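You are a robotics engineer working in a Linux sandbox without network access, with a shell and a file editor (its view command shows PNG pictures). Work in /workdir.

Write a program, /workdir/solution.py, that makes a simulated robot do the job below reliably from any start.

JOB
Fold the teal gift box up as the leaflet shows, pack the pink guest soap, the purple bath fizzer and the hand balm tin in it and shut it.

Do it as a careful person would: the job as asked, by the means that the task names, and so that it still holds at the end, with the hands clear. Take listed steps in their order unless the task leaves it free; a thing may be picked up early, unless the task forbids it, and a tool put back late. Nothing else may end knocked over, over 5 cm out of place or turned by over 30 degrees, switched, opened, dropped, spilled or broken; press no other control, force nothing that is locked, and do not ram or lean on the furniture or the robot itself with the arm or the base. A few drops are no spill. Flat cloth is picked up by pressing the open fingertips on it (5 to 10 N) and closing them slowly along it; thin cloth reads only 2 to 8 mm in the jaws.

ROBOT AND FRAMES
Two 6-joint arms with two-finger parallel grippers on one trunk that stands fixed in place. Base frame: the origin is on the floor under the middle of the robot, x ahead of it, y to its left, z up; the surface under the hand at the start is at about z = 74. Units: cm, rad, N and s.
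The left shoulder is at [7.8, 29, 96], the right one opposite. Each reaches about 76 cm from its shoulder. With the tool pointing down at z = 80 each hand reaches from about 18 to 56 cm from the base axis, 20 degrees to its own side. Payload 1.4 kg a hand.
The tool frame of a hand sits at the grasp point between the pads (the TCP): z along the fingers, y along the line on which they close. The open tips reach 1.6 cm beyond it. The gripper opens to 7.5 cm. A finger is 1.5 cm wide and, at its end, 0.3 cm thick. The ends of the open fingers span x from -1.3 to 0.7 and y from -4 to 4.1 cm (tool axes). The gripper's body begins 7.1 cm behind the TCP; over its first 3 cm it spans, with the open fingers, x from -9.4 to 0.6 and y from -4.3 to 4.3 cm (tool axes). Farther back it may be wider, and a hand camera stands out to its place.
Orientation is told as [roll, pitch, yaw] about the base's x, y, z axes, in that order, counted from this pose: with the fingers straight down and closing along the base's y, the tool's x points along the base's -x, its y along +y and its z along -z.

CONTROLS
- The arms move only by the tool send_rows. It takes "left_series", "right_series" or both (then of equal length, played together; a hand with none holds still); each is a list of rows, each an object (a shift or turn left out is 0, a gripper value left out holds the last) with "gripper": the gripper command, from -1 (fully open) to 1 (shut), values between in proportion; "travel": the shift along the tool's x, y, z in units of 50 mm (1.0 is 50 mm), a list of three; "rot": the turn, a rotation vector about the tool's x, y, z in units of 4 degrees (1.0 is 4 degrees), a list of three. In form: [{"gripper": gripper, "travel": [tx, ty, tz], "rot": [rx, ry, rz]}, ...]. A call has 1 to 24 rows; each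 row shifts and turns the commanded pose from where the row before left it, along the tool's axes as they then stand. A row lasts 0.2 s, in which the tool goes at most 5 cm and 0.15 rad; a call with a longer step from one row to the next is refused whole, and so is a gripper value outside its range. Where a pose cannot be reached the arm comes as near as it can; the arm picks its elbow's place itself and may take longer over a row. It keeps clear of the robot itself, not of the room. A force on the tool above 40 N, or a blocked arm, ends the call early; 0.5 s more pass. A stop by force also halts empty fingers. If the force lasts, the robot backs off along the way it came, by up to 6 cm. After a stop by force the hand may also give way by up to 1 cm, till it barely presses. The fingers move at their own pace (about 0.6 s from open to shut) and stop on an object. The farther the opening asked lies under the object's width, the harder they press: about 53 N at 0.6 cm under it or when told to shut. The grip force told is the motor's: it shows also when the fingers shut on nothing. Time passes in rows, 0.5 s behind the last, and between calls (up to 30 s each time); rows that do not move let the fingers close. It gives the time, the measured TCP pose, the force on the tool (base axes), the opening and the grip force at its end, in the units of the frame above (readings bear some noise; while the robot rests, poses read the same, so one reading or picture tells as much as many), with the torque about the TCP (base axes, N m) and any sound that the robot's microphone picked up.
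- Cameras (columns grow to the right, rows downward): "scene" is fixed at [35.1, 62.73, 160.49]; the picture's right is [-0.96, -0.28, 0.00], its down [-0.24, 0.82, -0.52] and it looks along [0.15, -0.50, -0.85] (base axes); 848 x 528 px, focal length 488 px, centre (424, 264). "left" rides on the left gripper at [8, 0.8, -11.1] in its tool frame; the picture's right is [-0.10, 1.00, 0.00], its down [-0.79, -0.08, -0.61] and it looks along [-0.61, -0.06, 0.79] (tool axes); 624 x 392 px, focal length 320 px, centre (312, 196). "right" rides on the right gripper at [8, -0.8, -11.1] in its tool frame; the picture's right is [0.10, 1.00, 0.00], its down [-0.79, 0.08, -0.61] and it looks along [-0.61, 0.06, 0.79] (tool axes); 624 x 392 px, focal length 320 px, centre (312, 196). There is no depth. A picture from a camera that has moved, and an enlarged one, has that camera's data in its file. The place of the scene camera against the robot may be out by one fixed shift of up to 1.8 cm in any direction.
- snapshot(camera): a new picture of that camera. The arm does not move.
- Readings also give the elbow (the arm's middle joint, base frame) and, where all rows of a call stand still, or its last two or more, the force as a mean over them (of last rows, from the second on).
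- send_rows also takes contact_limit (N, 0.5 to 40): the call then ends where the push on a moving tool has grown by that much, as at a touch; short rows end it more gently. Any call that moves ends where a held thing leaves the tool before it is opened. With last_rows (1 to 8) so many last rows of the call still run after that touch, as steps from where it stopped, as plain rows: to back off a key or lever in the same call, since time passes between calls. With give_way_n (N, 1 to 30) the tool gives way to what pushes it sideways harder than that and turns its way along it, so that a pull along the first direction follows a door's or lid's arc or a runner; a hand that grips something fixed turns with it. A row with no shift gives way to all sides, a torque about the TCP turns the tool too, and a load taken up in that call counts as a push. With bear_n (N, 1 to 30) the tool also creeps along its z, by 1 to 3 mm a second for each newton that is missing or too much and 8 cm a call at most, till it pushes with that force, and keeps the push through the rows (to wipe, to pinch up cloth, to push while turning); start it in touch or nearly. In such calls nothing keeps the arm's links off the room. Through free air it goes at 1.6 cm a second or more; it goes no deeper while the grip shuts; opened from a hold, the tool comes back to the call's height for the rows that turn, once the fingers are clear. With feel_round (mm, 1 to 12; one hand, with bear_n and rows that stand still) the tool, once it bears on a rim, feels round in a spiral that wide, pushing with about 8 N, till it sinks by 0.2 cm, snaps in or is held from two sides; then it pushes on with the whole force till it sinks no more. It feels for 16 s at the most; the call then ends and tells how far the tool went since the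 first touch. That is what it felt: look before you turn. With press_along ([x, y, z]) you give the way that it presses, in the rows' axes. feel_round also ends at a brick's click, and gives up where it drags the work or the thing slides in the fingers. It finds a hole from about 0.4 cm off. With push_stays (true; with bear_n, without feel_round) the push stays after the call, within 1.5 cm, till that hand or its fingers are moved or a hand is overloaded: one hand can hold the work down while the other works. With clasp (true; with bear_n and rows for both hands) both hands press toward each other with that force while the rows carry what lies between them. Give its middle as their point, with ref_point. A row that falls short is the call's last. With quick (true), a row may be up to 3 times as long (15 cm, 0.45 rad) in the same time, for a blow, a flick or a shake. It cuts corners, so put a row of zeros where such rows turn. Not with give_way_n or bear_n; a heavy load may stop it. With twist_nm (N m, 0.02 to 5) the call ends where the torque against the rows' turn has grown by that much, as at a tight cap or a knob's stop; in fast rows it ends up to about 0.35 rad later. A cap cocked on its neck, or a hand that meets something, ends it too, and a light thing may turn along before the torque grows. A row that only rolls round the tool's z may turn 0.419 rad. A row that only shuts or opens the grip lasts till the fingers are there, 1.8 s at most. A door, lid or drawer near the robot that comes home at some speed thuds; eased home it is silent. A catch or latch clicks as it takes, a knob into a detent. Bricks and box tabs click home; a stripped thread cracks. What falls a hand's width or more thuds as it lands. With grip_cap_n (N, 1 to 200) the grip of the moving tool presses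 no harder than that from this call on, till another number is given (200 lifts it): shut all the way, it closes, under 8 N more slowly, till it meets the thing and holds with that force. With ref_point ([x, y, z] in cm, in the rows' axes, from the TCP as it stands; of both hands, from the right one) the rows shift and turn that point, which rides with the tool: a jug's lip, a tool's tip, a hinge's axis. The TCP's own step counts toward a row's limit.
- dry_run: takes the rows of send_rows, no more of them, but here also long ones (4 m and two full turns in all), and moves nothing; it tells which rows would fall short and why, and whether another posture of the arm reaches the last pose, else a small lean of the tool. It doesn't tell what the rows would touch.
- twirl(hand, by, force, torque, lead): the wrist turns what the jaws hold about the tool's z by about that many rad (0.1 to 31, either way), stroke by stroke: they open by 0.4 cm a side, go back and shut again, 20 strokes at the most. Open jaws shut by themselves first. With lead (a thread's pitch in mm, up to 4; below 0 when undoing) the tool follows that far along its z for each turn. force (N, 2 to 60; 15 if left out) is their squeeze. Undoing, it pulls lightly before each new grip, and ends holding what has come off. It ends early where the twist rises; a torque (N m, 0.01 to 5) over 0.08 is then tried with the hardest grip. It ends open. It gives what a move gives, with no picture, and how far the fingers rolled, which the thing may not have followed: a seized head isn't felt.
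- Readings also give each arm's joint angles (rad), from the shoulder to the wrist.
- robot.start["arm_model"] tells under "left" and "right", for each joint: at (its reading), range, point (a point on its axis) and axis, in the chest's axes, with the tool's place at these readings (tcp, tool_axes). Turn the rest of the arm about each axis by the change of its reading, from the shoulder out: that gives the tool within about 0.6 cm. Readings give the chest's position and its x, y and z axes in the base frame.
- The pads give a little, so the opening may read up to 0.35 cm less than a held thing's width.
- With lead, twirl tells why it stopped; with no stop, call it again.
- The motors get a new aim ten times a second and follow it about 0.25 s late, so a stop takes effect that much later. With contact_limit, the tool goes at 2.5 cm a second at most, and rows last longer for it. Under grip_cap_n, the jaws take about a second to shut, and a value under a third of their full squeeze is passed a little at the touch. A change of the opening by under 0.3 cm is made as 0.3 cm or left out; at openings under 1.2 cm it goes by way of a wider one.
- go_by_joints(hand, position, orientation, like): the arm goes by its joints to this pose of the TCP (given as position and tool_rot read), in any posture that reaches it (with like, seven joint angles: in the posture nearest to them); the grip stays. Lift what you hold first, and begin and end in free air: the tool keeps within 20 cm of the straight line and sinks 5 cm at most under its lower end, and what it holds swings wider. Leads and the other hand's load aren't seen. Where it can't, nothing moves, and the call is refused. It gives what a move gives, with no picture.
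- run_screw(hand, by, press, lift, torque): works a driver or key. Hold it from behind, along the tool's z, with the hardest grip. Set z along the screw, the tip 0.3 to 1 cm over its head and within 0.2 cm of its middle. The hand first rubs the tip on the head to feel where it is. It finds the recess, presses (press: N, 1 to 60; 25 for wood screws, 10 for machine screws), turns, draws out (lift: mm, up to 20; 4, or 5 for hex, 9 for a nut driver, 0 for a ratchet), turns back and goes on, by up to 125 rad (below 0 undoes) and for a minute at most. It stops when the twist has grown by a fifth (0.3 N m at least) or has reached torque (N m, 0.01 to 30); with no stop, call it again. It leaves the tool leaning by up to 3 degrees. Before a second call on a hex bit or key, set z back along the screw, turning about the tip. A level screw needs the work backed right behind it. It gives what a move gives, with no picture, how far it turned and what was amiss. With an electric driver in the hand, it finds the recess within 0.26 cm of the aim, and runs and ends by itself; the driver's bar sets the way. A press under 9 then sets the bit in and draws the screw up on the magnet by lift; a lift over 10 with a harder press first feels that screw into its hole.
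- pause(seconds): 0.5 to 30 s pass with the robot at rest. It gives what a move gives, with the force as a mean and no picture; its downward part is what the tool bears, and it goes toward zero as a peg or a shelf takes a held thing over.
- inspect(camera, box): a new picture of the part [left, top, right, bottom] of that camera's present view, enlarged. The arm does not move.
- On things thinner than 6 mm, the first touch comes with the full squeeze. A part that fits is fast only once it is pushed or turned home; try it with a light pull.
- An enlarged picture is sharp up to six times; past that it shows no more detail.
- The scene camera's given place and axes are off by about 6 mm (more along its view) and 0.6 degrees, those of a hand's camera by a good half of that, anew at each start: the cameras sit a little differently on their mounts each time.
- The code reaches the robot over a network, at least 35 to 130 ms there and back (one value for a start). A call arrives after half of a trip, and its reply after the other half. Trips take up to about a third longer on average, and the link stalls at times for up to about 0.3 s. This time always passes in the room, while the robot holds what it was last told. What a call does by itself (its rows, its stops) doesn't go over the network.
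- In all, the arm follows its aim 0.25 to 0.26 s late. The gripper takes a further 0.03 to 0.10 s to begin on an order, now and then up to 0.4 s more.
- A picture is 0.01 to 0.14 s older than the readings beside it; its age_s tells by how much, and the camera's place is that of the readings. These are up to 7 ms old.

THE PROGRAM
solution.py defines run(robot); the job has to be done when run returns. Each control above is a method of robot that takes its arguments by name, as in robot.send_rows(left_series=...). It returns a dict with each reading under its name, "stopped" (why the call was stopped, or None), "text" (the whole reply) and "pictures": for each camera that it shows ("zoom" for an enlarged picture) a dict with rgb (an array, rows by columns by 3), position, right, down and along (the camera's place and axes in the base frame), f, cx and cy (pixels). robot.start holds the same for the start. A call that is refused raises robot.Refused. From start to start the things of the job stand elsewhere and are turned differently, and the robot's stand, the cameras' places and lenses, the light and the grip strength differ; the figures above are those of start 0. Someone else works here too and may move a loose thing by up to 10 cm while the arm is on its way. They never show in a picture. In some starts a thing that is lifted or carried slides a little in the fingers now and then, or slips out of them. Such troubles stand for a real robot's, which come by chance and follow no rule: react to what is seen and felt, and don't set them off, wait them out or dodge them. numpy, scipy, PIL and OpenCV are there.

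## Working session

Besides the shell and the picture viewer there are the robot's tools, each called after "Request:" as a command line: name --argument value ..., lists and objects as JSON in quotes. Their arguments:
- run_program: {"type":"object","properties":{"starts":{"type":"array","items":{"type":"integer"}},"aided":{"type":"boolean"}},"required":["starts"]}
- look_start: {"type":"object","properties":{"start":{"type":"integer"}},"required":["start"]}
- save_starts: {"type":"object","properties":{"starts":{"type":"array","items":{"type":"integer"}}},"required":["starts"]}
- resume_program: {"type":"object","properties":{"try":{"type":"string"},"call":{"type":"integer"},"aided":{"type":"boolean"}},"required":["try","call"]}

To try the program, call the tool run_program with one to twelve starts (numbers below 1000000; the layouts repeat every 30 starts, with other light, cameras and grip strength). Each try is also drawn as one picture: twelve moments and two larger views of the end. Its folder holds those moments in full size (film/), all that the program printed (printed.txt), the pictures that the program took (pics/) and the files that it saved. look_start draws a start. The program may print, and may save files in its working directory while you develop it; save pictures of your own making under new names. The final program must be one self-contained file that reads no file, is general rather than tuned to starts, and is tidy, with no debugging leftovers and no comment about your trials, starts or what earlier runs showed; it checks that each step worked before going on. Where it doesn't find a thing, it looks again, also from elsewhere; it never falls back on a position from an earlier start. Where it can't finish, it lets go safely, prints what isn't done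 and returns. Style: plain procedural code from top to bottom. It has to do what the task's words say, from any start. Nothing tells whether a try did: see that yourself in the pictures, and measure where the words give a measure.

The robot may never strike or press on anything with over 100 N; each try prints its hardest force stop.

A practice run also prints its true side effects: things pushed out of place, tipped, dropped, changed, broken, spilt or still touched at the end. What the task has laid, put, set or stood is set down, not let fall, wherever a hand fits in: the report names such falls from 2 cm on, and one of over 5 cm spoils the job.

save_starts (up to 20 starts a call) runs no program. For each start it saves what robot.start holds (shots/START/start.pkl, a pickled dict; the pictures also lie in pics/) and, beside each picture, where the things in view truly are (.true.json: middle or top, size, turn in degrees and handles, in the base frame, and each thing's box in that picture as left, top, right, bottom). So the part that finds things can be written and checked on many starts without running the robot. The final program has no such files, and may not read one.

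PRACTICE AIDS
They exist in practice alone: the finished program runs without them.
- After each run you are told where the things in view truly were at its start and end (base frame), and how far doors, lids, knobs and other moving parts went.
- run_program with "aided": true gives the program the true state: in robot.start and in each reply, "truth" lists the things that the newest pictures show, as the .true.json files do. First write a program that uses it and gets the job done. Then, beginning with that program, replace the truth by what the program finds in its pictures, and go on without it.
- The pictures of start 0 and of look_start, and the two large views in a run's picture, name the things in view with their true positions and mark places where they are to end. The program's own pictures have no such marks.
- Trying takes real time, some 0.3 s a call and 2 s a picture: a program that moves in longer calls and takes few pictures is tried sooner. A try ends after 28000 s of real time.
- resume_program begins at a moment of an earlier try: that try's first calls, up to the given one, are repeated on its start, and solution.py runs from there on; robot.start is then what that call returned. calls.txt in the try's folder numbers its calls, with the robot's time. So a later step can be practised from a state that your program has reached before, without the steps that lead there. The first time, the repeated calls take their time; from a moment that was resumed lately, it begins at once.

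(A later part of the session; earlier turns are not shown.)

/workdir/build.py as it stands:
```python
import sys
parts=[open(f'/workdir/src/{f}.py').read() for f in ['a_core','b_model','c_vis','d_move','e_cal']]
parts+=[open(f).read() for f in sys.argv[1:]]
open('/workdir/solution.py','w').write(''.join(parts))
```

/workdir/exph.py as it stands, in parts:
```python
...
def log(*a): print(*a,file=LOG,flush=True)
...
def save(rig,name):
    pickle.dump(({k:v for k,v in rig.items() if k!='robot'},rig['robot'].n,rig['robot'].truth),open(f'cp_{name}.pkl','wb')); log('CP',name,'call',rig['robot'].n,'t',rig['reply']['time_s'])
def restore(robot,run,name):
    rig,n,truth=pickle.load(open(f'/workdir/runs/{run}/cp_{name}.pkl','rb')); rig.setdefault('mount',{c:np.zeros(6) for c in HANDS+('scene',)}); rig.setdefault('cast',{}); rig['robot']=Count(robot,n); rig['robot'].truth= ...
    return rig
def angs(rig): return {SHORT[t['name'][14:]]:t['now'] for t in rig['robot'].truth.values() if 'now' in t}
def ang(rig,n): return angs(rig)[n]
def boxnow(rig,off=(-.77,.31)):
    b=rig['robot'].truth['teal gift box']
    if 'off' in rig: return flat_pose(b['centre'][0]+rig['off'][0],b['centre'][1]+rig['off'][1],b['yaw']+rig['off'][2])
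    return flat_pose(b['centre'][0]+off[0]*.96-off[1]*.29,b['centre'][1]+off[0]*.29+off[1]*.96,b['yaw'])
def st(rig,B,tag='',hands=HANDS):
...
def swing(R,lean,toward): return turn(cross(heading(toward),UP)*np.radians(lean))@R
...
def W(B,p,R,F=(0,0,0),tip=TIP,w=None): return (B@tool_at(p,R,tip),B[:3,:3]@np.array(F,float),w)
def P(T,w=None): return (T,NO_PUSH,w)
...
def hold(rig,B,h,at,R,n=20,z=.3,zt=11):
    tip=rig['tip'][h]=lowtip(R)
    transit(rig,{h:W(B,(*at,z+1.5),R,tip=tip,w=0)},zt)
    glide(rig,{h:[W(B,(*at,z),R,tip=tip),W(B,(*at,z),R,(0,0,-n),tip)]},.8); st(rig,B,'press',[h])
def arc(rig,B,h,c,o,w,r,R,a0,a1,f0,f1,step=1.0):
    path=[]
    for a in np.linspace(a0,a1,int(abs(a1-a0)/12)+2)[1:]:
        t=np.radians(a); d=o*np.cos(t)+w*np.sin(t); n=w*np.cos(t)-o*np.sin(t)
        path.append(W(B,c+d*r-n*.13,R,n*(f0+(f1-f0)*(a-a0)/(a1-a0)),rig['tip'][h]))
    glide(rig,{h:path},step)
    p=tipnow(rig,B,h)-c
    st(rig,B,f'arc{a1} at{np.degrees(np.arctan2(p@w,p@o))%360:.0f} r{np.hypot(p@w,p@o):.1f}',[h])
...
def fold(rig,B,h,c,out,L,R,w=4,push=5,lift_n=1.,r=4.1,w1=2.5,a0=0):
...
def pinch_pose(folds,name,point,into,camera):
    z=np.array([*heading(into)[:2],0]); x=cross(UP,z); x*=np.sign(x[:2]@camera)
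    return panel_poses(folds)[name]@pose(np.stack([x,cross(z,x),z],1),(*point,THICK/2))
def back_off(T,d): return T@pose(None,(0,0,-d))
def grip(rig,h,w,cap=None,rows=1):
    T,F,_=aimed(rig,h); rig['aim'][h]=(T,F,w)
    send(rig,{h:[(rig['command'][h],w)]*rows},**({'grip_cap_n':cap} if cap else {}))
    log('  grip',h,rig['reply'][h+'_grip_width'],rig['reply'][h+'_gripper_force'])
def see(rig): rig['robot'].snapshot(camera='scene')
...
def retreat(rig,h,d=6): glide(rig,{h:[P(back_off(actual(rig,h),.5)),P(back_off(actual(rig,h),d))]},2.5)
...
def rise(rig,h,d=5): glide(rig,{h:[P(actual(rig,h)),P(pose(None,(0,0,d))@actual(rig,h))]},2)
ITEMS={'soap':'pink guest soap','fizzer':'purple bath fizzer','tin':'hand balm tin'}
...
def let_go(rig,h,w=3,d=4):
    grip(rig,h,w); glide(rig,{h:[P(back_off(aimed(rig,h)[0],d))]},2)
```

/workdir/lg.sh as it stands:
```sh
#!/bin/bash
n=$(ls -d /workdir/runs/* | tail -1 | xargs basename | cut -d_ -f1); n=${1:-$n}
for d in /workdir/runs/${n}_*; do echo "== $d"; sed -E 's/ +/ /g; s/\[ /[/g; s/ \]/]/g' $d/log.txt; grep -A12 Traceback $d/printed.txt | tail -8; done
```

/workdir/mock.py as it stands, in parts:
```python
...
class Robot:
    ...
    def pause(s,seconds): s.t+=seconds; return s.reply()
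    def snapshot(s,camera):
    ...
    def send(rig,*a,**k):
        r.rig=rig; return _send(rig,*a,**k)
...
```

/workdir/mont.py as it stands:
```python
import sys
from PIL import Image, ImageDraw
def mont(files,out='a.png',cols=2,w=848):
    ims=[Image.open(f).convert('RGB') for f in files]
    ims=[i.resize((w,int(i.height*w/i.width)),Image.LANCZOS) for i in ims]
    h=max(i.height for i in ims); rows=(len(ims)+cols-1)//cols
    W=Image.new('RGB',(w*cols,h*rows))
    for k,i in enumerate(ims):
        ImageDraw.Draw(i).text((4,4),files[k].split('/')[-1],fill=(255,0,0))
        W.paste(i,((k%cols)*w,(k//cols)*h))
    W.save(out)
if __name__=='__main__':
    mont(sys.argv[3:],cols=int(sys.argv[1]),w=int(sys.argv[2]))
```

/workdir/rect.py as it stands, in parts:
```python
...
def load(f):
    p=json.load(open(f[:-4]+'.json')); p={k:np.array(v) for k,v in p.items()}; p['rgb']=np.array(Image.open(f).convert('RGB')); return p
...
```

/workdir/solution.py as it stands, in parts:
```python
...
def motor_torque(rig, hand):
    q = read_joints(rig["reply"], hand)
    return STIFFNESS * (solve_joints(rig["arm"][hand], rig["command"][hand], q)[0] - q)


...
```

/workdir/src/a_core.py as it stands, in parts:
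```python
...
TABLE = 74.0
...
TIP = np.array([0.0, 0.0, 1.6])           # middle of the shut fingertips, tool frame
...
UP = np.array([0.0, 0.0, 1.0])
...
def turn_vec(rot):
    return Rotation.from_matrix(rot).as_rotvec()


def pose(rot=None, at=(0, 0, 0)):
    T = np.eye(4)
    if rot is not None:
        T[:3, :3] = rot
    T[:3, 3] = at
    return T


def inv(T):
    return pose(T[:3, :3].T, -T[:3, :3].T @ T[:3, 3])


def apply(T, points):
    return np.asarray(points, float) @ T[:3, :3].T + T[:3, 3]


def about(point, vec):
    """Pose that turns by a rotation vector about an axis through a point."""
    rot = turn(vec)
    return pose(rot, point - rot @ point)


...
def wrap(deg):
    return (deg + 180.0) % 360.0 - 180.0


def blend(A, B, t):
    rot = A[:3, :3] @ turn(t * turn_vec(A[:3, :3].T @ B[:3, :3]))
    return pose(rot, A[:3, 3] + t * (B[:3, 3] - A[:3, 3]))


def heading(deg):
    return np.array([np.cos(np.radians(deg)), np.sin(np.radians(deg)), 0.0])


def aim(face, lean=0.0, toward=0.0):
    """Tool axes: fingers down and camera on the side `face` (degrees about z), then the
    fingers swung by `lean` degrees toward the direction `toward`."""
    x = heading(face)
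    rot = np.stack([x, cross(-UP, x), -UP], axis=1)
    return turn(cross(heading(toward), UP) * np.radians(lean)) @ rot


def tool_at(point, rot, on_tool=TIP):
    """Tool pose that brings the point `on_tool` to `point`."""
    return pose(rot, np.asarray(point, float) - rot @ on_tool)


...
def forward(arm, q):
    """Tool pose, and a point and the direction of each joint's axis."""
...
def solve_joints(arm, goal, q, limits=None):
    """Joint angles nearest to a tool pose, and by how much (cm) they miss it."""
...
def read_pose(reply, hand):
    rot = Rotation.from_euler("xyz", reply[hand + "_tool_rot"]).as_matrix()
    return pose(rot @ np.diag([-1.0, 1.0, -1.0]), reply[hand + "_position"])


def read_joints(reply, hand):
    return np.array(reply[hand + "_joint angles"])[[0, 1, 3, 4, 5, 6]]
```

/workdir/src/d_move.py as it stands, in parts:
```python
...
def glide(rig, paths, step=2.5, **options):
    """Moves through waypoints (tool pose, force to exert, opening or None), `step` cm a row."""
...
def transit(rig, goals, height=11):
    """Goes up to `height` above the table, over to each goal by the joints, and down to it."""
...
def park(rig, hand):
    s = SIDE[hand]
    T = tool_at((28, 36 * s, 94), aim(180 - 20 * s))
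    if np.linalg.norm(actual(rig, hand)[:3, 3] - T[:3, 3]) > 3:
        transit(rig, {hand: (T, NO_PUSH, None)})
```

```bash
cd /workdir && ./lg.sh | cut -c1-170
```

```text
== /workdir/runs/053_start48
492 press L[2.77 28.05 0.26] F[1.6 -1.3 -19.5] box[0. 0.] 0 t0 
499 slide R[-13.27 23.31 0.21] F[3.6 1.5 -4.2] box[0. 0.] 0 t0 
500 in R[-13.3 23.26 0.2] F[6.2 1. -2.3] box[0. 0.] 0 t0 
501 up20 R[-12.8 23.18 1.71] F[6.8 1.3 1.9] box[0. 0.] 0 t0 wing-=29.5
503 up35 R[-12.39 23.21 2.34] F[4.8 0.1 3.4] box[0. 0.] 0 t0 wing-=38.4
504 up80 R[-9.87 23.31 3.79] F[4.6 0.9 -0.7] box[0. 0.1] 0 t0 wing-=77.9
506 arc138 at139 r3.6 R[-6.2 23.41 2.71] F[3.7 0.2 -4.1] box[0. 0.1] 0 t0 wing-=139.4
507 force7 from139 R[-5.66 23.05 1.64] F[2.1 0.2 -6.] box[0. 0.1] 0 t0 wing-=158.9
508 force10 from158 R[-5.5 23.07 0.89] F[1.6 1.7 -11.9] box[0. 0.1] 0 t0 wing-=172.0
509 force14 from171 R[-5.5 23.18 0.98] F[1.7 1.5 -16.4] box[0. 0.1] 0 t0 
510 force20 from169 R[-5.59 23.18 0.93] F[2. 1.2 -22.5] box[0. 0.1] 0 t0 
512 arc150 at159 r3.5 R[-5.58 22.96 1.57] F[0.7 -0.2 -0.6] box[0. 0.1] 0 t0 wing-=160.9
513 arc80 at78 r3.3 R[-9.59 23.3 3.51] F[0.1 0.3 0.6] box[0. 0.1] 0 t0 wing-=98.3
517 free box[0. 0.1] 0 t0 
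CP wing call 254 t 517.3
525 press R[-1.39 19.21 0.31] F[0.6 -0.1 -21.5] box[-0. -0.1] 0 t0 
531 slide L[13.56 26.02 0.25] F[-4.1 -1.2 -2.6] box[-0. -0.1] 0 t0 wing+=9.2
532 in L[13.54 25.91 0.79] F[-6. -0.2 -0.9] box[-0. -0.1] 0 t0 wing+=15.2
534 up20 L[12.26 25.97 2.99] F[-5.8 -0.7 1.2] box[-0. -0.1] 0 t0 wing+=48.4
535 up35 L[11.29 25.93 3.63] F[-4.2 -0.4 1.3] box[-0. -0.1] 0 t0 wing+=62.4
536 up80 L[9.16 26.19 4.52] F[-3.2 -0.7 -0.2] box[-0. -0.1] 0 t0 wing+=78.6
538 arc138 at170 r7.3 L[1.97 27.16 2.15] F[0.2 -0.8 -0.5] box[-0. -0.1] 0 t0 wing+=58.2
539 force7 from170 L[3.72 27.26 0.31] F[1.2 -1.8 -3.7] box[-0. -0.1] 0 t0 
540 force10 from186 L[3.78 27.36 0.33] F[1. -2. -7.4] box[-0. -0.1] 0 t0 
541 force14 from186 L[3.77 27.35 0.31] F[0.5 -1.7 -11.2] box[-0. -0.1] 0 t0 
542 force20 from186 L[3.71 27.29 0.26] F[0.2 -1.4 -17.2] box[-0. -0.1] 0 t0 
544 arc150 at168 r5.2 L[4.04 26.86 2.01] F[-0.1 -0.9 0.4] box[-0. -0.1] 0 t0 
545 arc80 at83 r4.0 L[9.63 26.15 4.92] F[0.3 -1.2 -0.5] box[-0. -0.1] 0 t0 
CP wings call 270 t 545.3
552 slide L[1.9 33.01 0.23] F[0.8 -4.5 -3.6] box[-0. -0.1] 0 t0 
553 in L[1.97 32.95 0.75] F[0.3 -7.2 -3.5] box[-0. -0.1] 0 t0 flap=16.0
555 up20 L[2.08 30.82 3.54] F[0. -5.7 -0.6] box[-0. -0.1] 0 t0 flap=61.2
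556 up35 L[1.77 30.32 4.2] F[0.2 -3.9 0.7] box[-0. -0.1] 0 t0 flap=70.4
558 up80 L[1.85 27.15 5.77] F[0.7 -2.4 -2.2] box[-0. -0.1] 0 t0 flap=32.9
```

```bash
cd /workdir && cat > t.py <<'E'
import os,glob,pickle,numpy as np
os.chdir('/tmp'); import sys; sys.path.insert(0,'/workdir')
import solution as S
for f in sorted(glob.glob('/workdir/runs/0[345]*_start48/cp_*.pkl'),key=os.path.getmtime):
    if f<'/workdir/runs/039': continue
    rig,n,tr=pickle.load(open(f,'rb'))
    try: print(f[14:].replace('_start48/cp',''),n,*[f"{h[0]} {S.motor_torque(rig,h)}" for h in S.HANDS])
    except Exception as e: print(f,e)
E
python3 t.py; grep -l STOP runs/04*/log.txt runs/05*/log.txt; grep STOP runs/04[0247]*/log.txt runs/052*/log.txt
```

```text
039_cal.pkl 26 l [ 0.13 -0.28  0.3   0.01  0.07  0.01] r [-0.2   0.15 -0.55 -0.01 -0.05  0.01]
039_tilted.pkl 49 l [ 0.12 -0.25 -0.53  0.06 -0.01  0.01] r [-0.21 -0.26 -0.24 -0.02  0.02  0.03]
039_sides.pkl 83 l [-0.4   0.73 -0.66  0.04 -0.   -0.05] r [-0.16 10.75  5.83  2.47 -0.73  0.51]
040_dragged.pkl 110 l [-0.07 -0.08 -1.06  0.13 -0.02 -0.04] r [-0.16 -0.44  0.3   0.01 -0.03 -0.05]
040_ears.pkl 145 l [-0.11 -0.62 -0.13 -0.   -0.02  0.  ] r [-0.25  4.06  1.91  0.48  0.35 -0.03]
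042_ears.pkl 163 l [-0.08  3.14  1.98  0.18  0.6   0.02] r [-0.15 -0.64  0.38 -0.02 -0.09 -0.03]
042_front.pkl 183 l [-0.37 10.07  4.37  1.23  1.3   0.  ] r [-0.52 -0.57  0.51 -0.35 -0.18 -0.  ]
042_over.pkl 186 l [-0.37 10.07  4.37  1.23  1.3   0.  ] r [-0.21  2.13  1.58 -0.16  0.09 -0.07]
042_down.pkl 191 l [-0.74  0.32  0.12 -0.2  -0.24 -0.09] r [-0.89  2.53  1.76  0.27  0.35 -0.21]
042_shut.pkl 197 l [-0.74  0.32  0.12 -0.2  -0.24 -0.09] r [ 0.13  1.57  1.21 -0.58 -0.05  0.12]
043_down.pkl 196 l [-1.47  0.41  1.4  -0.26 -0.14 -0.12] r [-0.55  3.34  2.4  -0.32  0.1  -0.16]
043_shut.pkl 198 l [-1.47  0.41  1.4  -0.26 -0.14 -0.12] r [-0.55  3.34  2.4  -0.32  0.1  -0.16]
044_down.pkl 191 l [-1.47  0.41  1.4  -0.26 -0.14 -0.12] r [-0.24 -0.16  0.42 -0.2  -0.04 -0.09]
044_shut.pkl 192 l [-1.47  0.41  1.4  -0.26 -0.14 -0.12] r [-0.42  0.48 -0.16 -0.03  0.01 -0.07]
044_tray.pkl 196 l [-1.47  0.41  1.4  -0.26 -0.14 -0.12] r [ 0.04 -0.47  0.37 -0.05  0.04  0.  ]
045_tray.pkl 208 l [-1.47  0.41  1.4  -0.26 -0.14 -0.12] r [-0.88  0.43  0.31 -0.02  0.   -0.12]
046_tray.pkl 204 l [-1.47  0.41  1.4  -0.26 -0.14 -0.12] r [-0.07 -1.12  1.   -0.08  0.05 -0.1 ]
047_tray.pkl 205 l [-1.47  0.41  1.4  -0.26 -0.14 -0.12] r [-0.25 -0.58  0.35 -0.08  0.02 -0.02]
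048_tilted.pkl 243 l [-0.26  0.25 -0.51 -0.09 -0.15 -0.04] r [ 1.23 -0.26  0.97  0.37 -0.44  0.17]
051_tilted.pkl 235 l [-0.62 -0.01 -0.5   0.01 -0.24 -0.05] r [-0.11 -0.4  -0.48  0.02 -0.1   0.03]
052_tilted.pkl 235 l [-0.61  1.76  0.44 -0.26 -0.25 -0.03] r [-0.28 -0.21 -0.12  0.03 -0.08 -0.07]
053_wing.pkl 254 l [-0.33  0.89  0.15 -0.23 -0.13 -0.09] r [-0.04 -1.06  1.47 -0.16 -0.02 -0.05]
053_wings.pkl 270 l [-0.42  1.34 -0.25 -0.13 -0.2  -0.08] r [-0.66 10.64  6.21  1.03  1.93 -0.48]
runs/042_start48/log.txt
runs/048_start48/log.txt
runs/051_start48/log.txt
runs/042_start48/log.txt:  STOP 365.7 None ['left hand out of reach, approached as far as the arm can: row 9 (row 9: the arm would meet the other arm; short by 1.0 cm and 0.087 rad)']
runs/042_start48/log.txt:  STOP 366.4 None ['left hand out of reach, approached as far as the arm can: row 1 (row 1: the arm would meet the other arm; short by 1.2 cm and 0.087 rad)']
```

```bash
cd /workdir && cat >> exph.py <<'E'
def resync(rig,h):
    arm=rig['arm'][h]; q=solve_joints(arm,rig['command'][h],read_joints(rig['reply'],h))[0]; seen=[]; w=rig['width'][h]
    for s in (1,-1):
        send(rig,{h:[(forward(arm,q+s*.04)[0],w)]*2+[(forward(arm,q)[0],w)]}); seen.append(read_pose(rig['reply'],h))
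    C=blend(*seen,.5); D=inv(rig['command'][h])@C; log('  resync',h,D[:3,3],np.degrees(turn_vec(D[:3,:3]))); rig['command'][h]=C; rig['aim'].pop(h,None)
def crush3(rig,B,h,c,out,R,r=3.5,top=176,f=8):
    o=heading(out); arc(rig,B,h,c,o,UP,r,R,80,138,4,6); arc(rig,B,h,c,o,UP,r,R,138,top,6,f)
    arc(rig,B,h,c,o,UP,r,R,170,150,3,3); arc(rig,B,h,c,o,UP,r,R,150,80,2,0)
def stand_tray(rig,B,top=92):
    h='right'; R=aim(180,30,90); rig['tip'][h]=TIP; c=np.array([0,8.15,.13])
    def way(a,f,push,L=16.9):
        t=np.radians(a+11.6); d=np.array([0,-np.cos(t),np.sin(t)]); n=np.array([0,np.sin(t),np.cos(t)])
        return W(B,c+L*d,R,n*f-d*push,w=0)
    transit(rig,{h:way(0,0,0,19)},8); glide(rig,{h:[way(0,0,0),way(0,.5,5)]},1); st(rig,B,'touch',[h])
    for aa in ((5,15,30),(45,60),(75,top)):
        glide(rig,{h:[way(a,1.7,5) for a in aa]},1.5); st(rig,B,f'up{aa[-1]}',[h])
    glide(rig,{h:[way(70,.5,3),way(50,0,2),way(48,0,0,19)]},1.5); st(rig,B,'off',[h])
E
cat > exp.py <<'E'

def run(robot):
    rig=restore(robot,'053_start48','wing'); B=boxnow(rig); resync(rig,'left')
    hold(rig,B,'right',(-1,19.2),aim(180,32,90),22)
    R=swing(aim(90,36,270),12,180)
    c=fold(rig,B,'left',(9.2,24.5),0,4.4,R,w=7,r=3.5,lift_n=1.1,push=5.5)
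    if ang(rig,'wing+')<40: return
    crush3(rig,B,'left',c,0,R)
    R=swing(aim(180,25,270),8,0)
    c=fold(rig,B,'left',(3,28.8),90,4.45,R,w=7,r=3.5,lift_n=1.3,push=6.5)
    if ang(rig,'flap')<40: return
    arc(rig,B,'left',c,heading(90),UP,3.5,R,80,125,5,7); arc(rig,B,'left',c,heading(90),UP,3.5,R,125,55,3,0); see(rig); st(rig,B,'free',[])
    retreat(rig,'left',6); transit(rig,{'right':W(B,(0,-11,8),aim(180,30,90))},8); save(rig,'flap')
    hold(rig,B,'left',(0,16),aim(90,35,270),20)
    stand_tray(rig,B); retreat(rig,'right',5); retreat(rig,'left',12); park(rig,'left'); see(rig); st(rig,B,'free',[]); save(rig,'stood')
    h='right'; G=pinch_pose({'side-':90},'side-',(-14.4,0),35,(0,-1)); a=ang(rig,'back')
    way=lambda a: B@about(np.array([0,8.15,.13]),np.radians([-a,0,0]))@G
    transit(rig,{h:P(back_off(way(a),4),4)},19); glide(rig,{h:[P(way(a))]},1.5); grip(rig,h,0,25)
    glide(rig,{h:[P(way(x)) for x in np.linspace(a,0,5)]},2); let_go(rig,h); see(rig); st(rig,B,'down',[]); save(rig,'back')
E
python3 build.py exph.py exp.py && NOW=48 MOVE=39.7,-9.6,2 python3 mock.py 18 053_start48 wing
```

```text
  grip right 3.0 0
84 down box[-0.  -0.1] 0 t0 
CP back call 300 t 84.25
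done 84.35 cpu 0.7121388912200928
```

Request:
resume_program --try "053_start48" --call 254 --aided true

```text
start 48: the program ran to its end; ended at 604 s after 46 calls; force stops 0; side effects: none; picture: runs/054_start48/film.png
truly, at the start (base frame, cm): teal gift box middle [41.6, 11.6, 74.1], turned 17.0 degrees; pink guest soap middle [29.4, -14.4, 75.2], turned -113.0 degrees; teal gift box inside top [41.5, 11.8, 74.3], turned 17.0 degrees; purple bath fizzer middle [48.6, -14.2, 75.1], turned 37.0 degrees; hand balm tin middle [52.4, -26.2, 75.0], turned 71.0 degrees; teal gift box left side middle [29.8, 8.0, 74.1], turned to 0.0 degrees (shut 90.0, open 0.0); teal gift box left back ear middle [26.7, 18.3, 74.1], turned to 0.0 degrees (shut 90.0, open 0.0); teal gift box left front ear middle [32.9, -2.3, 74.1], turned to -0.0 degrees (shut 90.0, open 0.0); teal gift box back wall middle [38.4, 22.0, 74.1], turned to -0.0 degrees (shut 90.0, open 0.0); teal gift box front wall middle [44.7, 1.2, 74.1], turned to -0.0 degrees (shut 90.0, open 0.0); teal gift box left lid wing middle [24.5, 28.9, 74.1], turned to 0.0 degrees (shut 90.0, open 0.0); teal gift box wall top middle [45.6, -1.6, 74.1], turned to -0.0 degrees (shut 90.0, open 0.0); teal gift box inner wall middle [46.4, -4.4, 74.1], turned to -0.0 degrees (shut 90.0, open 0.0); teal gift box lid middle [35.4, 31.8, 74.1], turned to 0.0 degrees (shut 90.0, open 0.0); teal gift box right side middle [53.3, 15.2, 74.1], turned to 0.0 degrees (shut 90.0, open 0.0); teal gift box right back ear middle [50.2, 25.5, 74.1], turned to 0.0 degrees (shut 90.0, open 0.0)
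truly, at the end (base frame, cm): teal gift box middle [39.5, -9.4, 74.1], turned 1.0 degrees; pink guest soap middle [33.2, -34.2, 75.2], turned 179.0 degrees; teal gift box inside top [39.5, -9.2, 74.3], turned 1.0 degrees; purple bath fizzer middle [43.7, -35.5, 75.1], turned 37.0 degrees; hand balm tin middle [52.4, -26.2, 75.0], turned 71.0 degrees; teal gift box left side middle [29.8, -9.6, 76.8], turned to 88.9 degrees (shut 90.0, open 0.0); teal gift box left front ear middle [32.9, -17.4, 76.9], turned to 89.6 degrees (shut 90.0, open 0.0); teal gift box wall top middle [39.7, -17.2, 79.5], turned to 81.7 degrees (shut 90.0, open 0.0); teal gift box left back ear middle [32.5, -1.4, 76.9], turned to 83.1 degrees (shut 90.0, open 0.0); teal gift box inner wall middle [39.6, -16.8, 76.9], turned to 97.5 degrees (shut 90.0, open 0.0); teal gift box front wall middle [39.7, -17.5, 76.8], turned to 89.5 degrees (shut 90.0, open 0.0); teal gift box back wall middle [39.2, 1.1, 75.4], turned to 29.0 degrees (shut 90.0, open 0.0); teal gift box right back ear middle [46.0, -1.0, 76.9], turned to 83.0 degrees (shut 90.0, open 0.0); teal gift box right side middle [49.2, -9.1, 76.8], turned to 88.9 degrees (shut 90.0, open 0.0); teal gift box left lid wing middle [30.1, 9.2, 82.3], turned to 98.1 degrees (shut 90.0, open 0.0); teal gift box lid flap middle [38.8, 16.6, 86.2], turned to 67.1 degrees (shut 90.0, open 0.0)
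truly, parts that move: teal gift box left side turns from 90 (shut) to 0 (open) degrees: 0 at the start, 0 to 89.8 on the way, 88.9 at the end; teal gift box left back ear turns from 90 (shut) to 0 (open) degrees: 0 at the start, 0 to 90 on the way, 83.1 at the end; teal gift box left front ear turns from 90 (shut) to 0 (open) degrees: -0 at the start, -0 to 89.6 on the way, 89.6 at the end; teal gift box back wall turns from 90 (shut) to 0 (open) degrees: -0 at the start, -0 to 90.4 on the way, 29 at the end; teal gift box front wall turns from 90 (shut) to 0 (open) degrees: -0 at the start, -0 to 89.5 on the way, 89.5 at the end; teal gift box left lid wing turns from 90 (shut) to 0 (open) degrees: 0 at the start, 0 to 172 on the way, 98.1 at the end; teal gift box wall top turns from 90 (shut) to 0 (open) degrees: -0 at the start, -0 to 81.7 on the way, 81.7 at the end; teal gift box inner wall turns from 90 (shut) to 0 (open) degrees: -0 at the start, -0 to 97.5 on the way, 97.5 at the end
```

```bash
cd /workdir && ./lg.sh | cut -c1-170
```

```text
== /workdir/runs/054_start48
 resync left [-0.18 -0.3 -0.58] [0.33 0.96 -0.17]
527 press R[-1.34 19.44 0.39] F[0.6 -0.4 -21.5] box[-0. -0.1] 0 t0 
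533 slide L[13.64 25.03 0.17] F[-3.4 -0.5 -3.2] box[-0. -0.1] 0 t0 
534 in L[13.61 24.97 0.27] F[-5.3 -0. -1.2] box[-0. -0.1] 0 t0 wing+=9.3
536 up20 L[13.04 24.97 1.96] F[-6.5 0.1 1.7] box[-0. -0.1] 0 t0 wing+=33.1
537 up35 L[12.54 25. 2.67] F[-5. 0.2 1.3] box[-0. -0.1] 0 t0 wing+=43.3
539 up80 L[10.23 24.96 3.71] F[-4. 0.3 0.4] box[-0. -0.1] 0 t0 wing+=62.1
540 arc138 at156 r3.9 L[5.64 25.09 1.97] F[-3.1 1. -1.8] box[-0. -0.1] 0 t0 wing+=154.8
542 arc176 at175 r4.2 L[4.98 25.37 0.79] F[1.2 -1.4 -9.2] box[-0. -0.1] 0 t0 wing+=172.0
543 arc150 at162 r4.3 L[5.11 25.33 1.71] F[-0.5 -0.1 -1.5] box[-0. -0.1] 0 t0 wing+=161.1
544 arc80 at75 r3.9 L[10.25 24.74 4.21] F[-0.2 -0.1 -0.2] box[-0. -0.1] 0 t0 wing+=91.9
551 slide L[2.98 33.07 0.09] F[0.6 -4.3 -4.5] box[-0. -0.1] 0 t0 flap=8.4
552 in L[3.04 33.06 0.17] F[0.1 -6.7 -1.8] box[-0. -0.1] 0 t0 flap=9.5
554 up20 L[3.11 32.1 2.36] F[0.1 -7.3 0.1] box[-0. -0.1] 0 t0 flap=40.5
555 up35 L[3.13 31.19 3.16] F[-0.3 -4.7 1.8] box[-0. -0.1] 0 t0 flap=55.6
557 up80 L[3.09 28.56 4.18] F[0.2 -3.9 -1.1] box[-0. -0.1] 0 t0 flap=86.7
558 arc125 at132 r4.3 L[3.17 25.7 3.5] F[-0.4 -3.4 -2.6] box[-0. -0.1] 0 t0 flap=132.4
560 arc55 at59 r3.7 L[3.23 30.51 3.51] F[0.2 -0.2 -1.] box[-0. -0.1] 0 t0 flap=67.3
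560 free box[-0. -0.1] 0 t0 
CP flap call 281 t 566.2
573 press L[-0.09 16.08 0.44] F[1.2 -1.1 -20.7] box[0. 0.] 0 t0 
577 touch R[0.1 -8.61 4.1] F[0.2 6.5 -2.6] box[0. 0.] 0 t0 
578 up30 R[0.11 -4.78 11.46] F[0.1 5.8 -2.] box[-0.1 0.9] 0 t27 side-=89.0 be-=81.9 back=24.5 lid=2.9 side+=89.1 be+=82.2
580 up60 R[0.04 3.3 16.31] F[0. 2.1 -3.] box[-0. 4.] 0 t60 be-=87.2 back=59.4 lid=0.2 be+=87.2
582 up92 R[-0.02 12.37 16.53] F[-0.2 -0.4 -3.7] box[-0. 8.2] 0 t90 be-=90.0 back=90.4 be+=90.0
585 off R[-0.18 -1.19 16.22] F[0.1 -1.1 2.3] box[-0.1 1.] 0 t29 be-=83.1 back=29.3 be+=83.1
592 free box[-0.1 1.] 0 t29 lid=-0.3
CP stood call 293 t 592.3
 grip right 0.21 58.0
 grip right 3.04 0.0
604 down box[-0.2 0.1] -1 t0 back=29.0
CP back call 300 t 604.3
```

```bash
cd /workdir && cat >> exph.py <<'E'
def pack_item(rig,B,name,to,h='right'):
    see(rig); t=rig['robot'].truth[ITEMS[name]]; at=np.r_[np.array(t['centre'][:2])+rig['off'][:2],TABLE+.6]; rig['tip'][h]=TIP
    face=180+wrap(2*t['yaw'])/2 if name=='soap' else 180
    T=tool_at(at,aim(face,15,face+180)); T2=B@tool_at((*to,.95),aim(180,15,0)); up=pose(None,(0,0,4))
    transit(rig,{h:P(up@T,7.5)},8); glide(rig,{h:[P(T)]},1.5); grip(rig,h,0,15); w=rig['reply'][h+'_grip_width']
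    transit(rig,{h:P(up@up@T2)},8); glide(rig,{h:[P(T2)]},1.5); grip(rig,h,w+1); glide(rig,{h:[P(up@up@T2)]},3)
    see(rig); t=rig['robot'].truth[ITEMS[name]]; st(rig,B,f"packed {apply(inv(B),np.r_[np.array(t['centre'][:2])+rig['off'][:2],t['centre'][2]])}",[])
E
cat > exp.py <<'E'

def run(robot):
    rig=restore(robot,'054_start48','back'); B=boxnow(rig)
    for name,to in (('soap',(0,3.2)),('fizzer',(-4.8,-2.6)),('tin',(4.8,-2.6))): pack_item(rig,B,name,to)
    B=boxnow(rig); save(rig,'packed')
    hold(rig,B,'right',(-1,-3),aim(180,28,90),15)
    h='left'; R=aim(180,45,270); rig['tip'][h]=TIP
    c=np.array([0,8.15,.13]); H=np.array([0,8.15,5.43]); o=heading(90)
    transit(rig,{h:W(B,(0,30,7),R,w=0)}); glide(rig,{h:[W(B,(0,25.3,6.4),R)]},1.5)
    arc(rig,B,h,c,o,UP,18.3,R,20,55,1,1.3,1.5)
    arc(rig,B,h,c,o,UP,16.5,R,55,70,1.5,1.5,1.5)
    arc(rig,B,h,c,o,UP,15.3,R,70,90,1.7,1.7,1.5)
    arc(rig,B,h,H,o,UP,10,R,90,110,2.2,2.4,1.)
    arc(rig,B,h,H,o,UP,10,R,110,125,2.4,2.4,1.)
    save(rig,'half')
    arc(rig,B,h,H,o,UP,10,R,125,135,2.4,2.4,1.)
    retreat(rig,'right',8); glide(rig,{'right':[W(B,(0,-16,9),aim(180,50,90))]},2); rig['tip']['right']=TIP; robot.snapshot(camera='right'); rig['robot'].n+=1; see(rig); st(rig,B,'alone')
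    arc(rig,B,h,H,o,UP,10,R,135,148,2.4,2.4,1.)
    arc(rig,B,h,H,o,UP,10,R,148,158,2.4,2.4,1.); rig['robot'].snapshot(camera='right'); see(rig); st(rig,B,'ajar'); save(rig,'ajar')
E
python3 build.py exph.py exp.py && MOVE=39.7,-9.6,2 python3 mock.py 18 054_start48 back
```

```text
64 arc158 at157 r10.0 L[ 0.04 -1.08  9.38] F[ 0.  -1.1 -2.4] box[0. 0.] 0 t0 
64 ajar L[ 0.04 -1.08  9.38] F[ 0.  -1.1 -2.4] R[ -0. -16.   9.] F[0. 0. 0.] box[0. 0.] 0 t0 
CP ajar call 345 t 63.65000000000001
done 63.850000000000016 cpu 0.5321190357208252
```

Request:
resume_program --try "054_start48" --call 300 --aided true

```text
start 48: the program ran to its end; ended at 674 s after 45 calls; force stops 0; side effects: wb box lid is still touched; picture: runs/055_start48/film.png
truly, at the start (base frame, cm): teal gift box middle [41.6, 11.6, 74.1], turned 17.0 degrees; pink guest soap middle [29.4, -14.4, 75.2], turned -113.0 degrees; teal gift box inside top [41.5, 11.8, 74.3], turned 17.0 degrees; purple bath fizzer middle [48.6, -14.2, 75.1], turned 37.0 degrees; hand balm tin middle [52.4, -26.2, 75.0], turned 71.0 degrees; teal gift box left side middle [29.8, 8.0, 74.1], turned to 0.0 degrees (shut 90.0, open 0.0); teal gift box left back ear middle [26.7, 18.3, 74.1], turned to 0.0 degrees (shut 90.0, open 0.0); teal gift box left front ear middle [32.9, -2.3, 74.1], turned to -0.0 degrees (shut 90.0, open 0.0); teal gift box back wall middle [38.4, 22.0, 74.1], turned to -0.0 degrees (shut 90.0, open 0.0); teal gift box front wall middle [44.7, 1.2, 74.1], turned to -0.0 degrees (shut 90.0, open 0.0); teal gift box left lid wing middle [24.5, 28.9, 74.1], turned to 0.0 degrees (shut 90.0, open 0.0); teal gift box wall top middle [45.6, -1.6, 74.1], turned to -0.0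 degrees (shut 90.0, open 0.0); teal gift box inner wall middle [46.4, -4.4, 74.1], turned to -0.0 degrees (shut 90.0, open 0.0); teal gift box lid middle [35.4, 31.8, 74.1], turned to 0.0 degrees (shut 90.0, open 0.0); teal gift box right side middle [53.3, 15.2, 74.1], turned to 0.0 degrees (shut 90.0, open 0.0); teal gift box right back ear middle [50.2, 25.5, 74.1], turned to 0.0 degrees (shut 90.0, open 0.0)
truly, at the end (base frame, cm): teal gift box middle [39.5, -11.2, 74.1], turned 0.0 degrees; pink guest soap middle [39.8, -7.2, 75.5], turned 180.0 degrees; teal gift box inside top [39.5, -11.0, 74.3], turned 0.0 degrees; purple bath fizzer middle [34.3, -12.7, 75.4], turned 37.0 degrees; hand balm tin middle [44.5, -13.3, 75.3], turned 71.0 degrees; teal gift box lid middle [39.5, -9.8, 83.0], turned to 61.6 degrees (shut 90.0, open 0.0); teal gift box lid flap middle [39.4, -18.6, 85.7], turned to 52.7 degrees (shut 90.0, open 0.0); teal gift box wall top middle [39.4, -19.0, 79.5], turned to 86.1 degrees (shut 90.0, open 0.0); teal gift box left lid wing middle [30.5, -11.0, 81.4], turned to 98.0 degrees (shut 90.0, open 0.0); teal gift box back wall middle [39.5, -3.1, 76.8], turned to 90.5 degrees (shut 90.0, open 0.0); teal gift box front wall middle [39.4, -19.4, 76.8], turned to 89.5 degrees (shut 90.0, open 0.0); teal gift box right lid wing middle [48.6, -11.2, 81.4], turned to 91.7 degrees (shut 90.0, open 0.0); teal gift box inner wall middle [39.4, -18.7, 76.9], turned to 93.1 degrees (shut 90.0, open 0.0); teal gift box left back ear middle [32.8, -3.3, 76.9], turned to 90.0 degrees (shut 90.0, open 0.0); teal gift box right back ear middle [46.3, -3.4, 76.9], turned to 90.0 degrees (shut 90.0, open 0.0); teal gift box left side middle [29.8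, -11.1, 76.8], turned to 89.0 degrees (shut 90.0, open 0.0)
truly, parts that move: teal gift box left side turns from 90 (shut) to 0 (open) degrees: 0 at the start, 0 to 89.8 on the way, 89 at the end; teal gift box left back ear turns from 90 (shut) to 0 (open) degrees: 0 at the start, 0 to 90 on the way, 90 at the end; teal gift box left front ear turns from 90 (shut) to 0 (open) degrees: -0 at the start, -0 to -0 on the way, -0 at the end; teal gift box back wall turns from 90 (shut) to 0 (open) degrees: -0 at the start, -0 to 90.5 on the way, 90.5 at the end; teal gift box front wall turns from 90 (shut) to 0 (open) degrees: -0 at the start, -0 to 89.5 on the way, 89.5 at the end; teal gift box left lid wing turns from 90 (shut) to 0 (open) degrees: 0 at the start, 0 to 98.2 on the way, 98 at the end; teal gift box wall top turns from 90 (shut) to 0 (open) degrees: -0 at the start, -0 to 86.1 on the way, 86.1 at the end; teal gift box inner wall turns from 90 (shut) to 0 (open) degrees: -0 at the start, -0 to 97.5 on the way, 93.1 at the end
```

```bash
cd /workdir && ./lg.sh | cut -c1-190; ls runs/055*/pics
```

```text
== /workdir/runs/055_start48
 grip right 4.99 11.1
 grip right 5.98 0.0
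620 packed [0.31 3.59 1.5] box[0. 0.] -0 t0 
 grip right 4.67 10.9
 grip right 5.68 0.0
635 packed [-4.46 -2.07 1.4] box[0. 0.] -0 t0 
 grip right 5.06 14.0
 grip right 6.05 0.0
648 packed [5.03 -2.25 1.3] box[0. 0.] -0 t0 
CP packed call 327 t 648.5
655 press R[-0.87 -2.78 0.52] F[0.4 -0.3 -13.] box[0. 0.] -0 t0 top=85.4 inner=93.8
662 arc55 at56 r18.3 L[0.01 18.42 15.23] F[-0.3 0.2 0.7] box[0. 0.] -0 t0 be-=86.8 back=54.9 top=86.0 inner=93.2 lid=2.0 be+=86.8
663 arc70 at71 r16.9 L[-0.08 13.61 16.14] F[-0.2 -0.8 -0.2] box[0. 0.] -0 t0 be-=88.0 back=68.8 lid=3.8 be+=88.0
664 arc90 at90 r15.8 L[-0.07 8.13 15.91] F[-0.3 -0.9 -0.3] box[0. 0.] -0 t0 be-=89.3 back=86.3 lid=5.8 be+=89.3
666 arc110 at109 r10.2 L[0. 4.77 15.09] F[-0. -2.4 -0.7] box[0. 0.] -0 t2 be-=90.0 back=90.5 lid=16.4 be+=90.0
667 arc125 at123 r10.2 L[0.1 2.58 13.92] F[-0.5 -1.8 -1.5] box[0. 0.] -0 t2 lid=31.7
CP half call 336 t 667.1
668 arc135 at134 r10.1 L[0.06 1.2 12.73] F[-0.2 -1.8 -1.7] box[-0. -0.5] -0 t0 wing-=98.0 lid=41.0 flap=67.0
672 alone L[0.06 1.16 12.8] F[-0.2 -1.8 -1.7] R[-0.09 -15.61 9.41] F[-0.3 -1.2 1.3] box[-0.1 -1.8] -1 t0 lid=35.0 flap=52.7
673 arc148 at146 r10.3 L[0.05 -0.38 11.26] F[-0.1 -1.2 -2.4] box[-0.1 -1.8] -1 t0 lid=49.6
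674 arc158 at155 r10.3 L[-0.03 -1.23 9.78] F[0.1 -1. -2.4] box[-0.1 -1.8] -1 t0 lid=61.7
674 ajar L[-0.03 -1.23 9.78] F[0.1 -1. -2.4] R[-0.05 -15.6 9.42] F[-0.2 -1.1 1.2] box[-0.1 -1.8] -1 t0 
CP ajar call 345 t 673.9
355_scene.json
355_scene.png
356_scene.json
356_scene.png
364_scene.json
364_scene.png
365_scene.json
365_scene.png
373_scene.json
373_scene.png
374_scene.json
374_scene.png
382_scene.json
382_scene.png
395_right.json
395_right.png
396_scene.json
396_scene.png
399_right.json
399_right.png
400_scene.json
400_scene.png
```

```bash
cd /workdir && p=runs/055_start48/pics; python3 mont.py 2 800 $p/382_scene.png $p/395_right.png $p/399_right.png $p/400_scene.png
```

```text
(no output)
```

View /workdir/a.png

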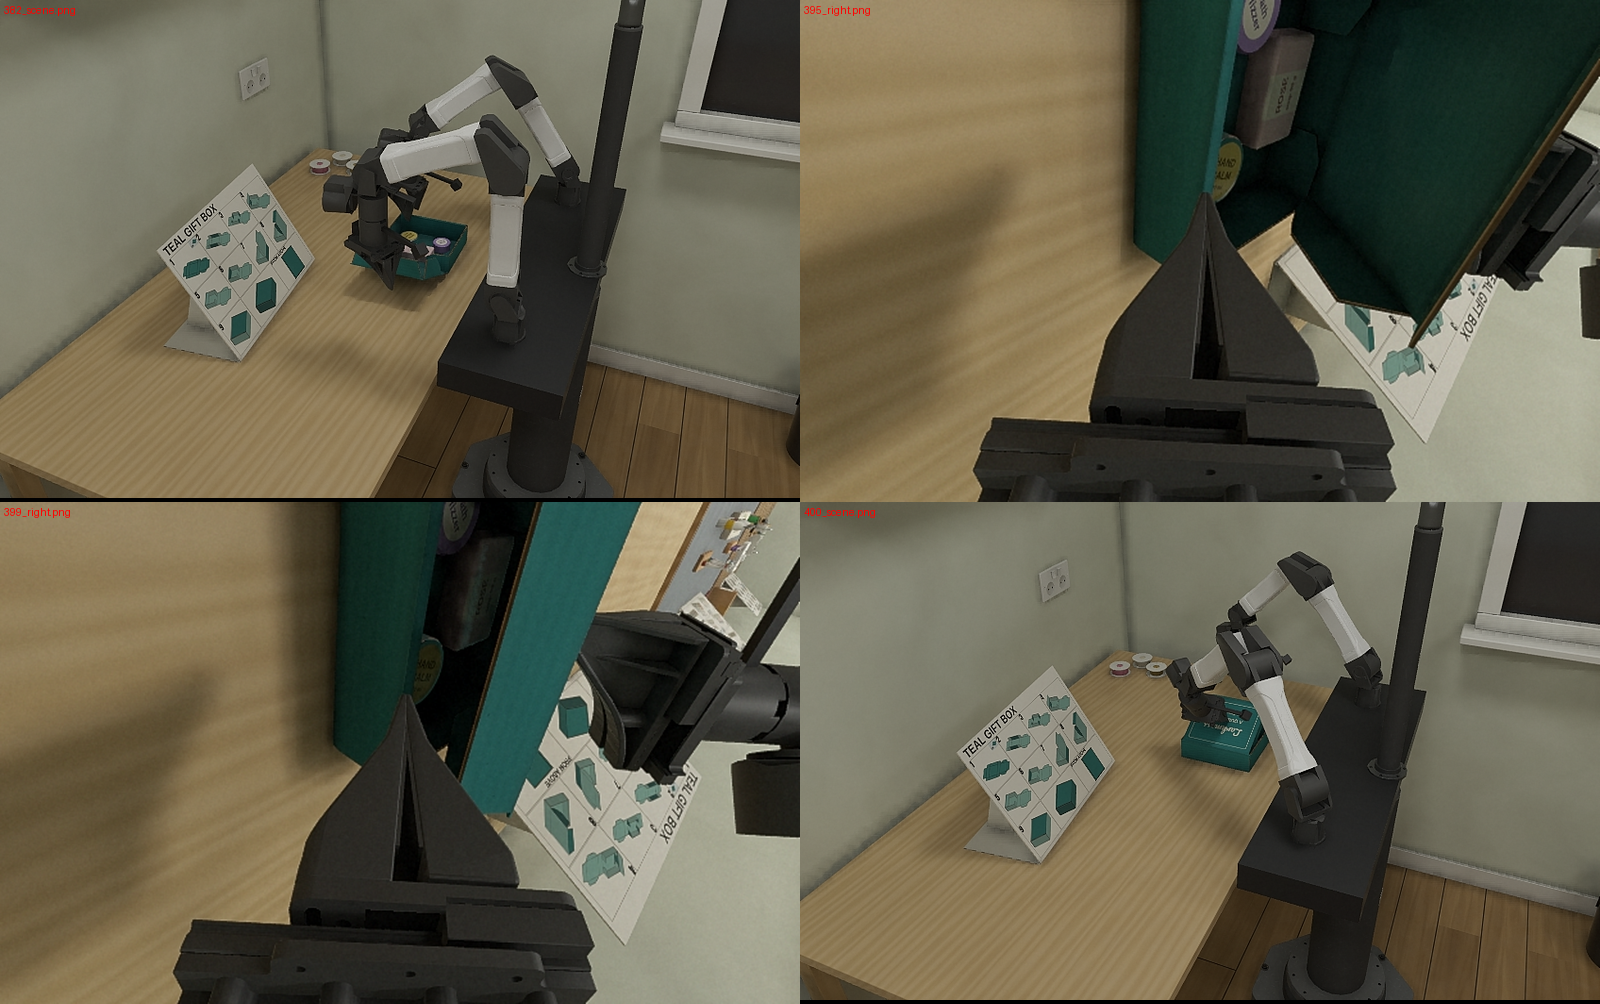

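```bash
cd /workdir && cat > exp.py <<'E'

def run(robot):
    rig=restore(robot,'055_start48','ajar'); B=boxnow(rig)
    H=np.array([0,8.15,5.43]); RL=aim(180,45,270); RR=aim(180,50,90)
    def d(a): return np.array([0,np.cos(np.radians(a)),np.sin(np.radians(a))])
    def lid(a,f,r=8.4): return W(B,H+r*d(90+a)+.15*d(a),RL,f*d(180+a))
    def flap(a,p,f,r=2.5): return W(B,H+15.3*d(90+a)+r*d(90+a+p)+.15*d(a+p),RR,f*d(180+a+p))
    glide(rig,{'right':[W(B,(0,-13,13),RR),flap(62,40,0)]},1.5); st(rig,B,'near')
    for a,p,f,fl in ((64,70,2,2),(66,90,4,2),(68,104,5,2.8),(72,104,5,2.8),(76,102,5,2.8),(79,100,4,3)):
        glide(rig,{'right':[flap(a,p,f)],'left':[lid(a,fl)]},.8); st(rig,B,f'tuck{a},{p}')
    rig['robot'].snapshot(camera='right')
    glide(rig,{'right':[W(B,(0,-12,9),RR)]},1.5); st(rig,B,'off'); save(rig,'tucked')
    for a,f in ((85,6),(90,8),(90,14),(90,20)):
        glide(rig,{'left':[lid(a,f)]},.8); st(rig,B,f'shut{a},{f}',['left'])
    rise(rig,'left',6); st(rig,B,'free',[]); rig['robot'].pause(seconds=10); rig['robot'].snapshot(camera='right'); see(rig); st(rig,B,'later',[]); log(angs(rig))
E
python3 build.py exph.py exp.py && MOVE=39.5,-11.2,0 python3 mock.py 18 055_start48 ajar
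```

```text
15 free box[0. 0.] -0 t0 
15 later box[0. 0.] -0 t0 
{'side-': 89.0, 'be-': 90.0, 'fe-': 89.6, 'back': 90.5, 'front': 89.5, 'wing-': 98.0, 'top': 86.1, 'inner': 93.1, 'lid': 61.7, 'side+': 89.0, 'be+': 90.0, 'fe+': 89.6, 'wing+': 91.7, 'flap': 52.7}
done 25.25 cpu 0.16553521156311035
```

Request:
resume_program --try "055_start48" --call 345 --aided true

```text
start 48: the program ran to its end; ended at 699 s after 17 calls; force stops 0; side effects: wb box lid is still touched; picture: runs/056_start48/film.png
truly, at the start (base frame, cm): teal gift box middle [41.6, 11.6, 74.1], turned 17.0 degrees; pink guest soap middle [29.4, -14.4, 75.2], turned -113.0 degrees; teal gift box inside top [41.5, 11.8, 74.3], turned 17.0 degrees; purple bath fizzer middle [48.6, -14.2, 75.1], turned 37.0 degrees; hand balm tin middle [52.4, -26.2, 75.0], turned 71.0 degrees; teal gift box left side middle [29.8, 8.0, 74.1], turned to 0.0 degrees (shut 90.0, open 0.0); teal gift box left back ear middle [26.7, 18.3, 74.1], turned to 0.0 degrees (shut 90.0, open 0.0); teal gift box left front ear middle [32.9, -2.3, 74.1], turned to -0.0 degrees (shut 90.0, open 0.0); teal gift box back wall middle [38.4, 22.0, 74.1], turned to -0.0 degrees (shut 90.0, open 0.0); teal gift box front wall middle [44.7, 1.2, 74.1], turned to -0.0 degrees (shut 90.0, open 0.0); teal gift box left lid wing middle [24.5, 28.9, 74.1], turned to 0.0 degrees (shut 90.0, open 0.0); teal gift box wall top middle [45.6, -1.6, 74.1], turned to -0.0 degrees (shut 90.0, open 0.0); teal gift box inner wall middle [46.4, -4.4, 74.1], turned to -0.0 degrees (shut 90.0, open 0.0); teal gift box lid middle [35.4, 31.8, 74.1], turned to 0.0 degrees (shut 90.0, open 0.0); teal gift box right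 side middle [53.3, 15.2, 74.1], turned to 0.0 degrees (shut 90.0, open 0.0); teal gift box right back ear middle [50.2, 25.5, 74.1], turned to 0.0 degrees (shut 90.0, open 0.0)
truly, at the end (base frame, cm): teal gift box middle [39.5, -10.3, 74.1], turned -1.0 degrees; pink guest soap middle [39.9, -6.7, 75.5], turned 179.0 degrees; teal gift box inside top [39.5, -10.1, 74.3], turned -1.0 degrees; purple bath fizzer middle [34.5, -12.0, 75.4], turned 25.0 degrees; hand balm tin middle [44.5, -12.8, 75.3], turned 70.0 degrees; teal gift box lid middle [39.6, -7.9, 83.6], turned to 63.2 degrees (shut 90.0, open 0.0); teal gift box lid flap middle [39.4, -16.5, 87.8], turned to 33.1 degrees (shut 90.0, open 0.0); teal gift box wall top middle [39.3, -18.1, 79.5], turned to 83.6 degrees (shut 90.0, open 0.0); teal gift box front wall middle [39.3, -18.5, 76.8], turned to 89.5 degrees (shut 90.0, open 0.0); teal gift box left lid wing middle [30.6, -9.1, 82.1], turned to 97.8 degrees (shut 90.0, open 0.0); teal gift box inner wall middle [39.3, -17.8, 76.9], turned to 95.6 degrees (shut 90.0, open 0.0); teal gift box right lid wing middle [48.7, -9.5, 82.1], turned to 91.5 degrees (shut 90.0, open 0.0); teal gift box right front ear middle [46.1, -18.3, 76.8], turned to 89.6 degrees (shut 90.0, open 0.0); teal gift box back wall middle [39.7, -1.8, 76.8], turned to 83.4 degrees (shut 90.0, open 0.0); teal gift box left side middle [29.8, -10.1, 76.8], turned to 89.1 degrees (shut 90.0, open 0.0); teal gift box left back ear middle [32.9, -2.3, 76.8], turned to 89.1 degrees (shut 90.0, open 0.0)
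truly, parts that move: teal gift box left side turns from 90 (shut) to 0 (open) degrees: 0 at the start, 0 to 89.1 on the way, 89.1 at the end; teal gift box left back ear turns from 90 (shut) to 0 (open) degrees: 0 at the start, 0 to 90.9 on the way, 89.1 at the end; teal gift box left front ear turns from 90 (shut) to 0 (open) degrees: -0 at the start, -0 to 89.6 on the way, 89.6 at the end; teal gift box back wall turns from 90 (shut) to 0 (open) degrees: -0 at the start, -0 to 90.5 on the way, 83.4 at the end; teal gift box front wall turns from 90 (shut) to 0 (open) degrees: -0 at the start, -0 to 89.5 on the way, 89.5 at the end; teal gift box left lid wing turns from 90 (shut) to 0 (open) degrees: 0 at the start, 0 to 98.1 on the way, 97.8 at the end; teal gift box wall top turns from 90 (shut) to 0 (open) degrees: -0 at the start, -0 to 83.6 on the way, 83.6 at the end; teal gift box inner wall turns from 90 (shut) to 0 (open) degrees: -0 at the start, -0 to 97.5 on the way, 95.6 at the end
```

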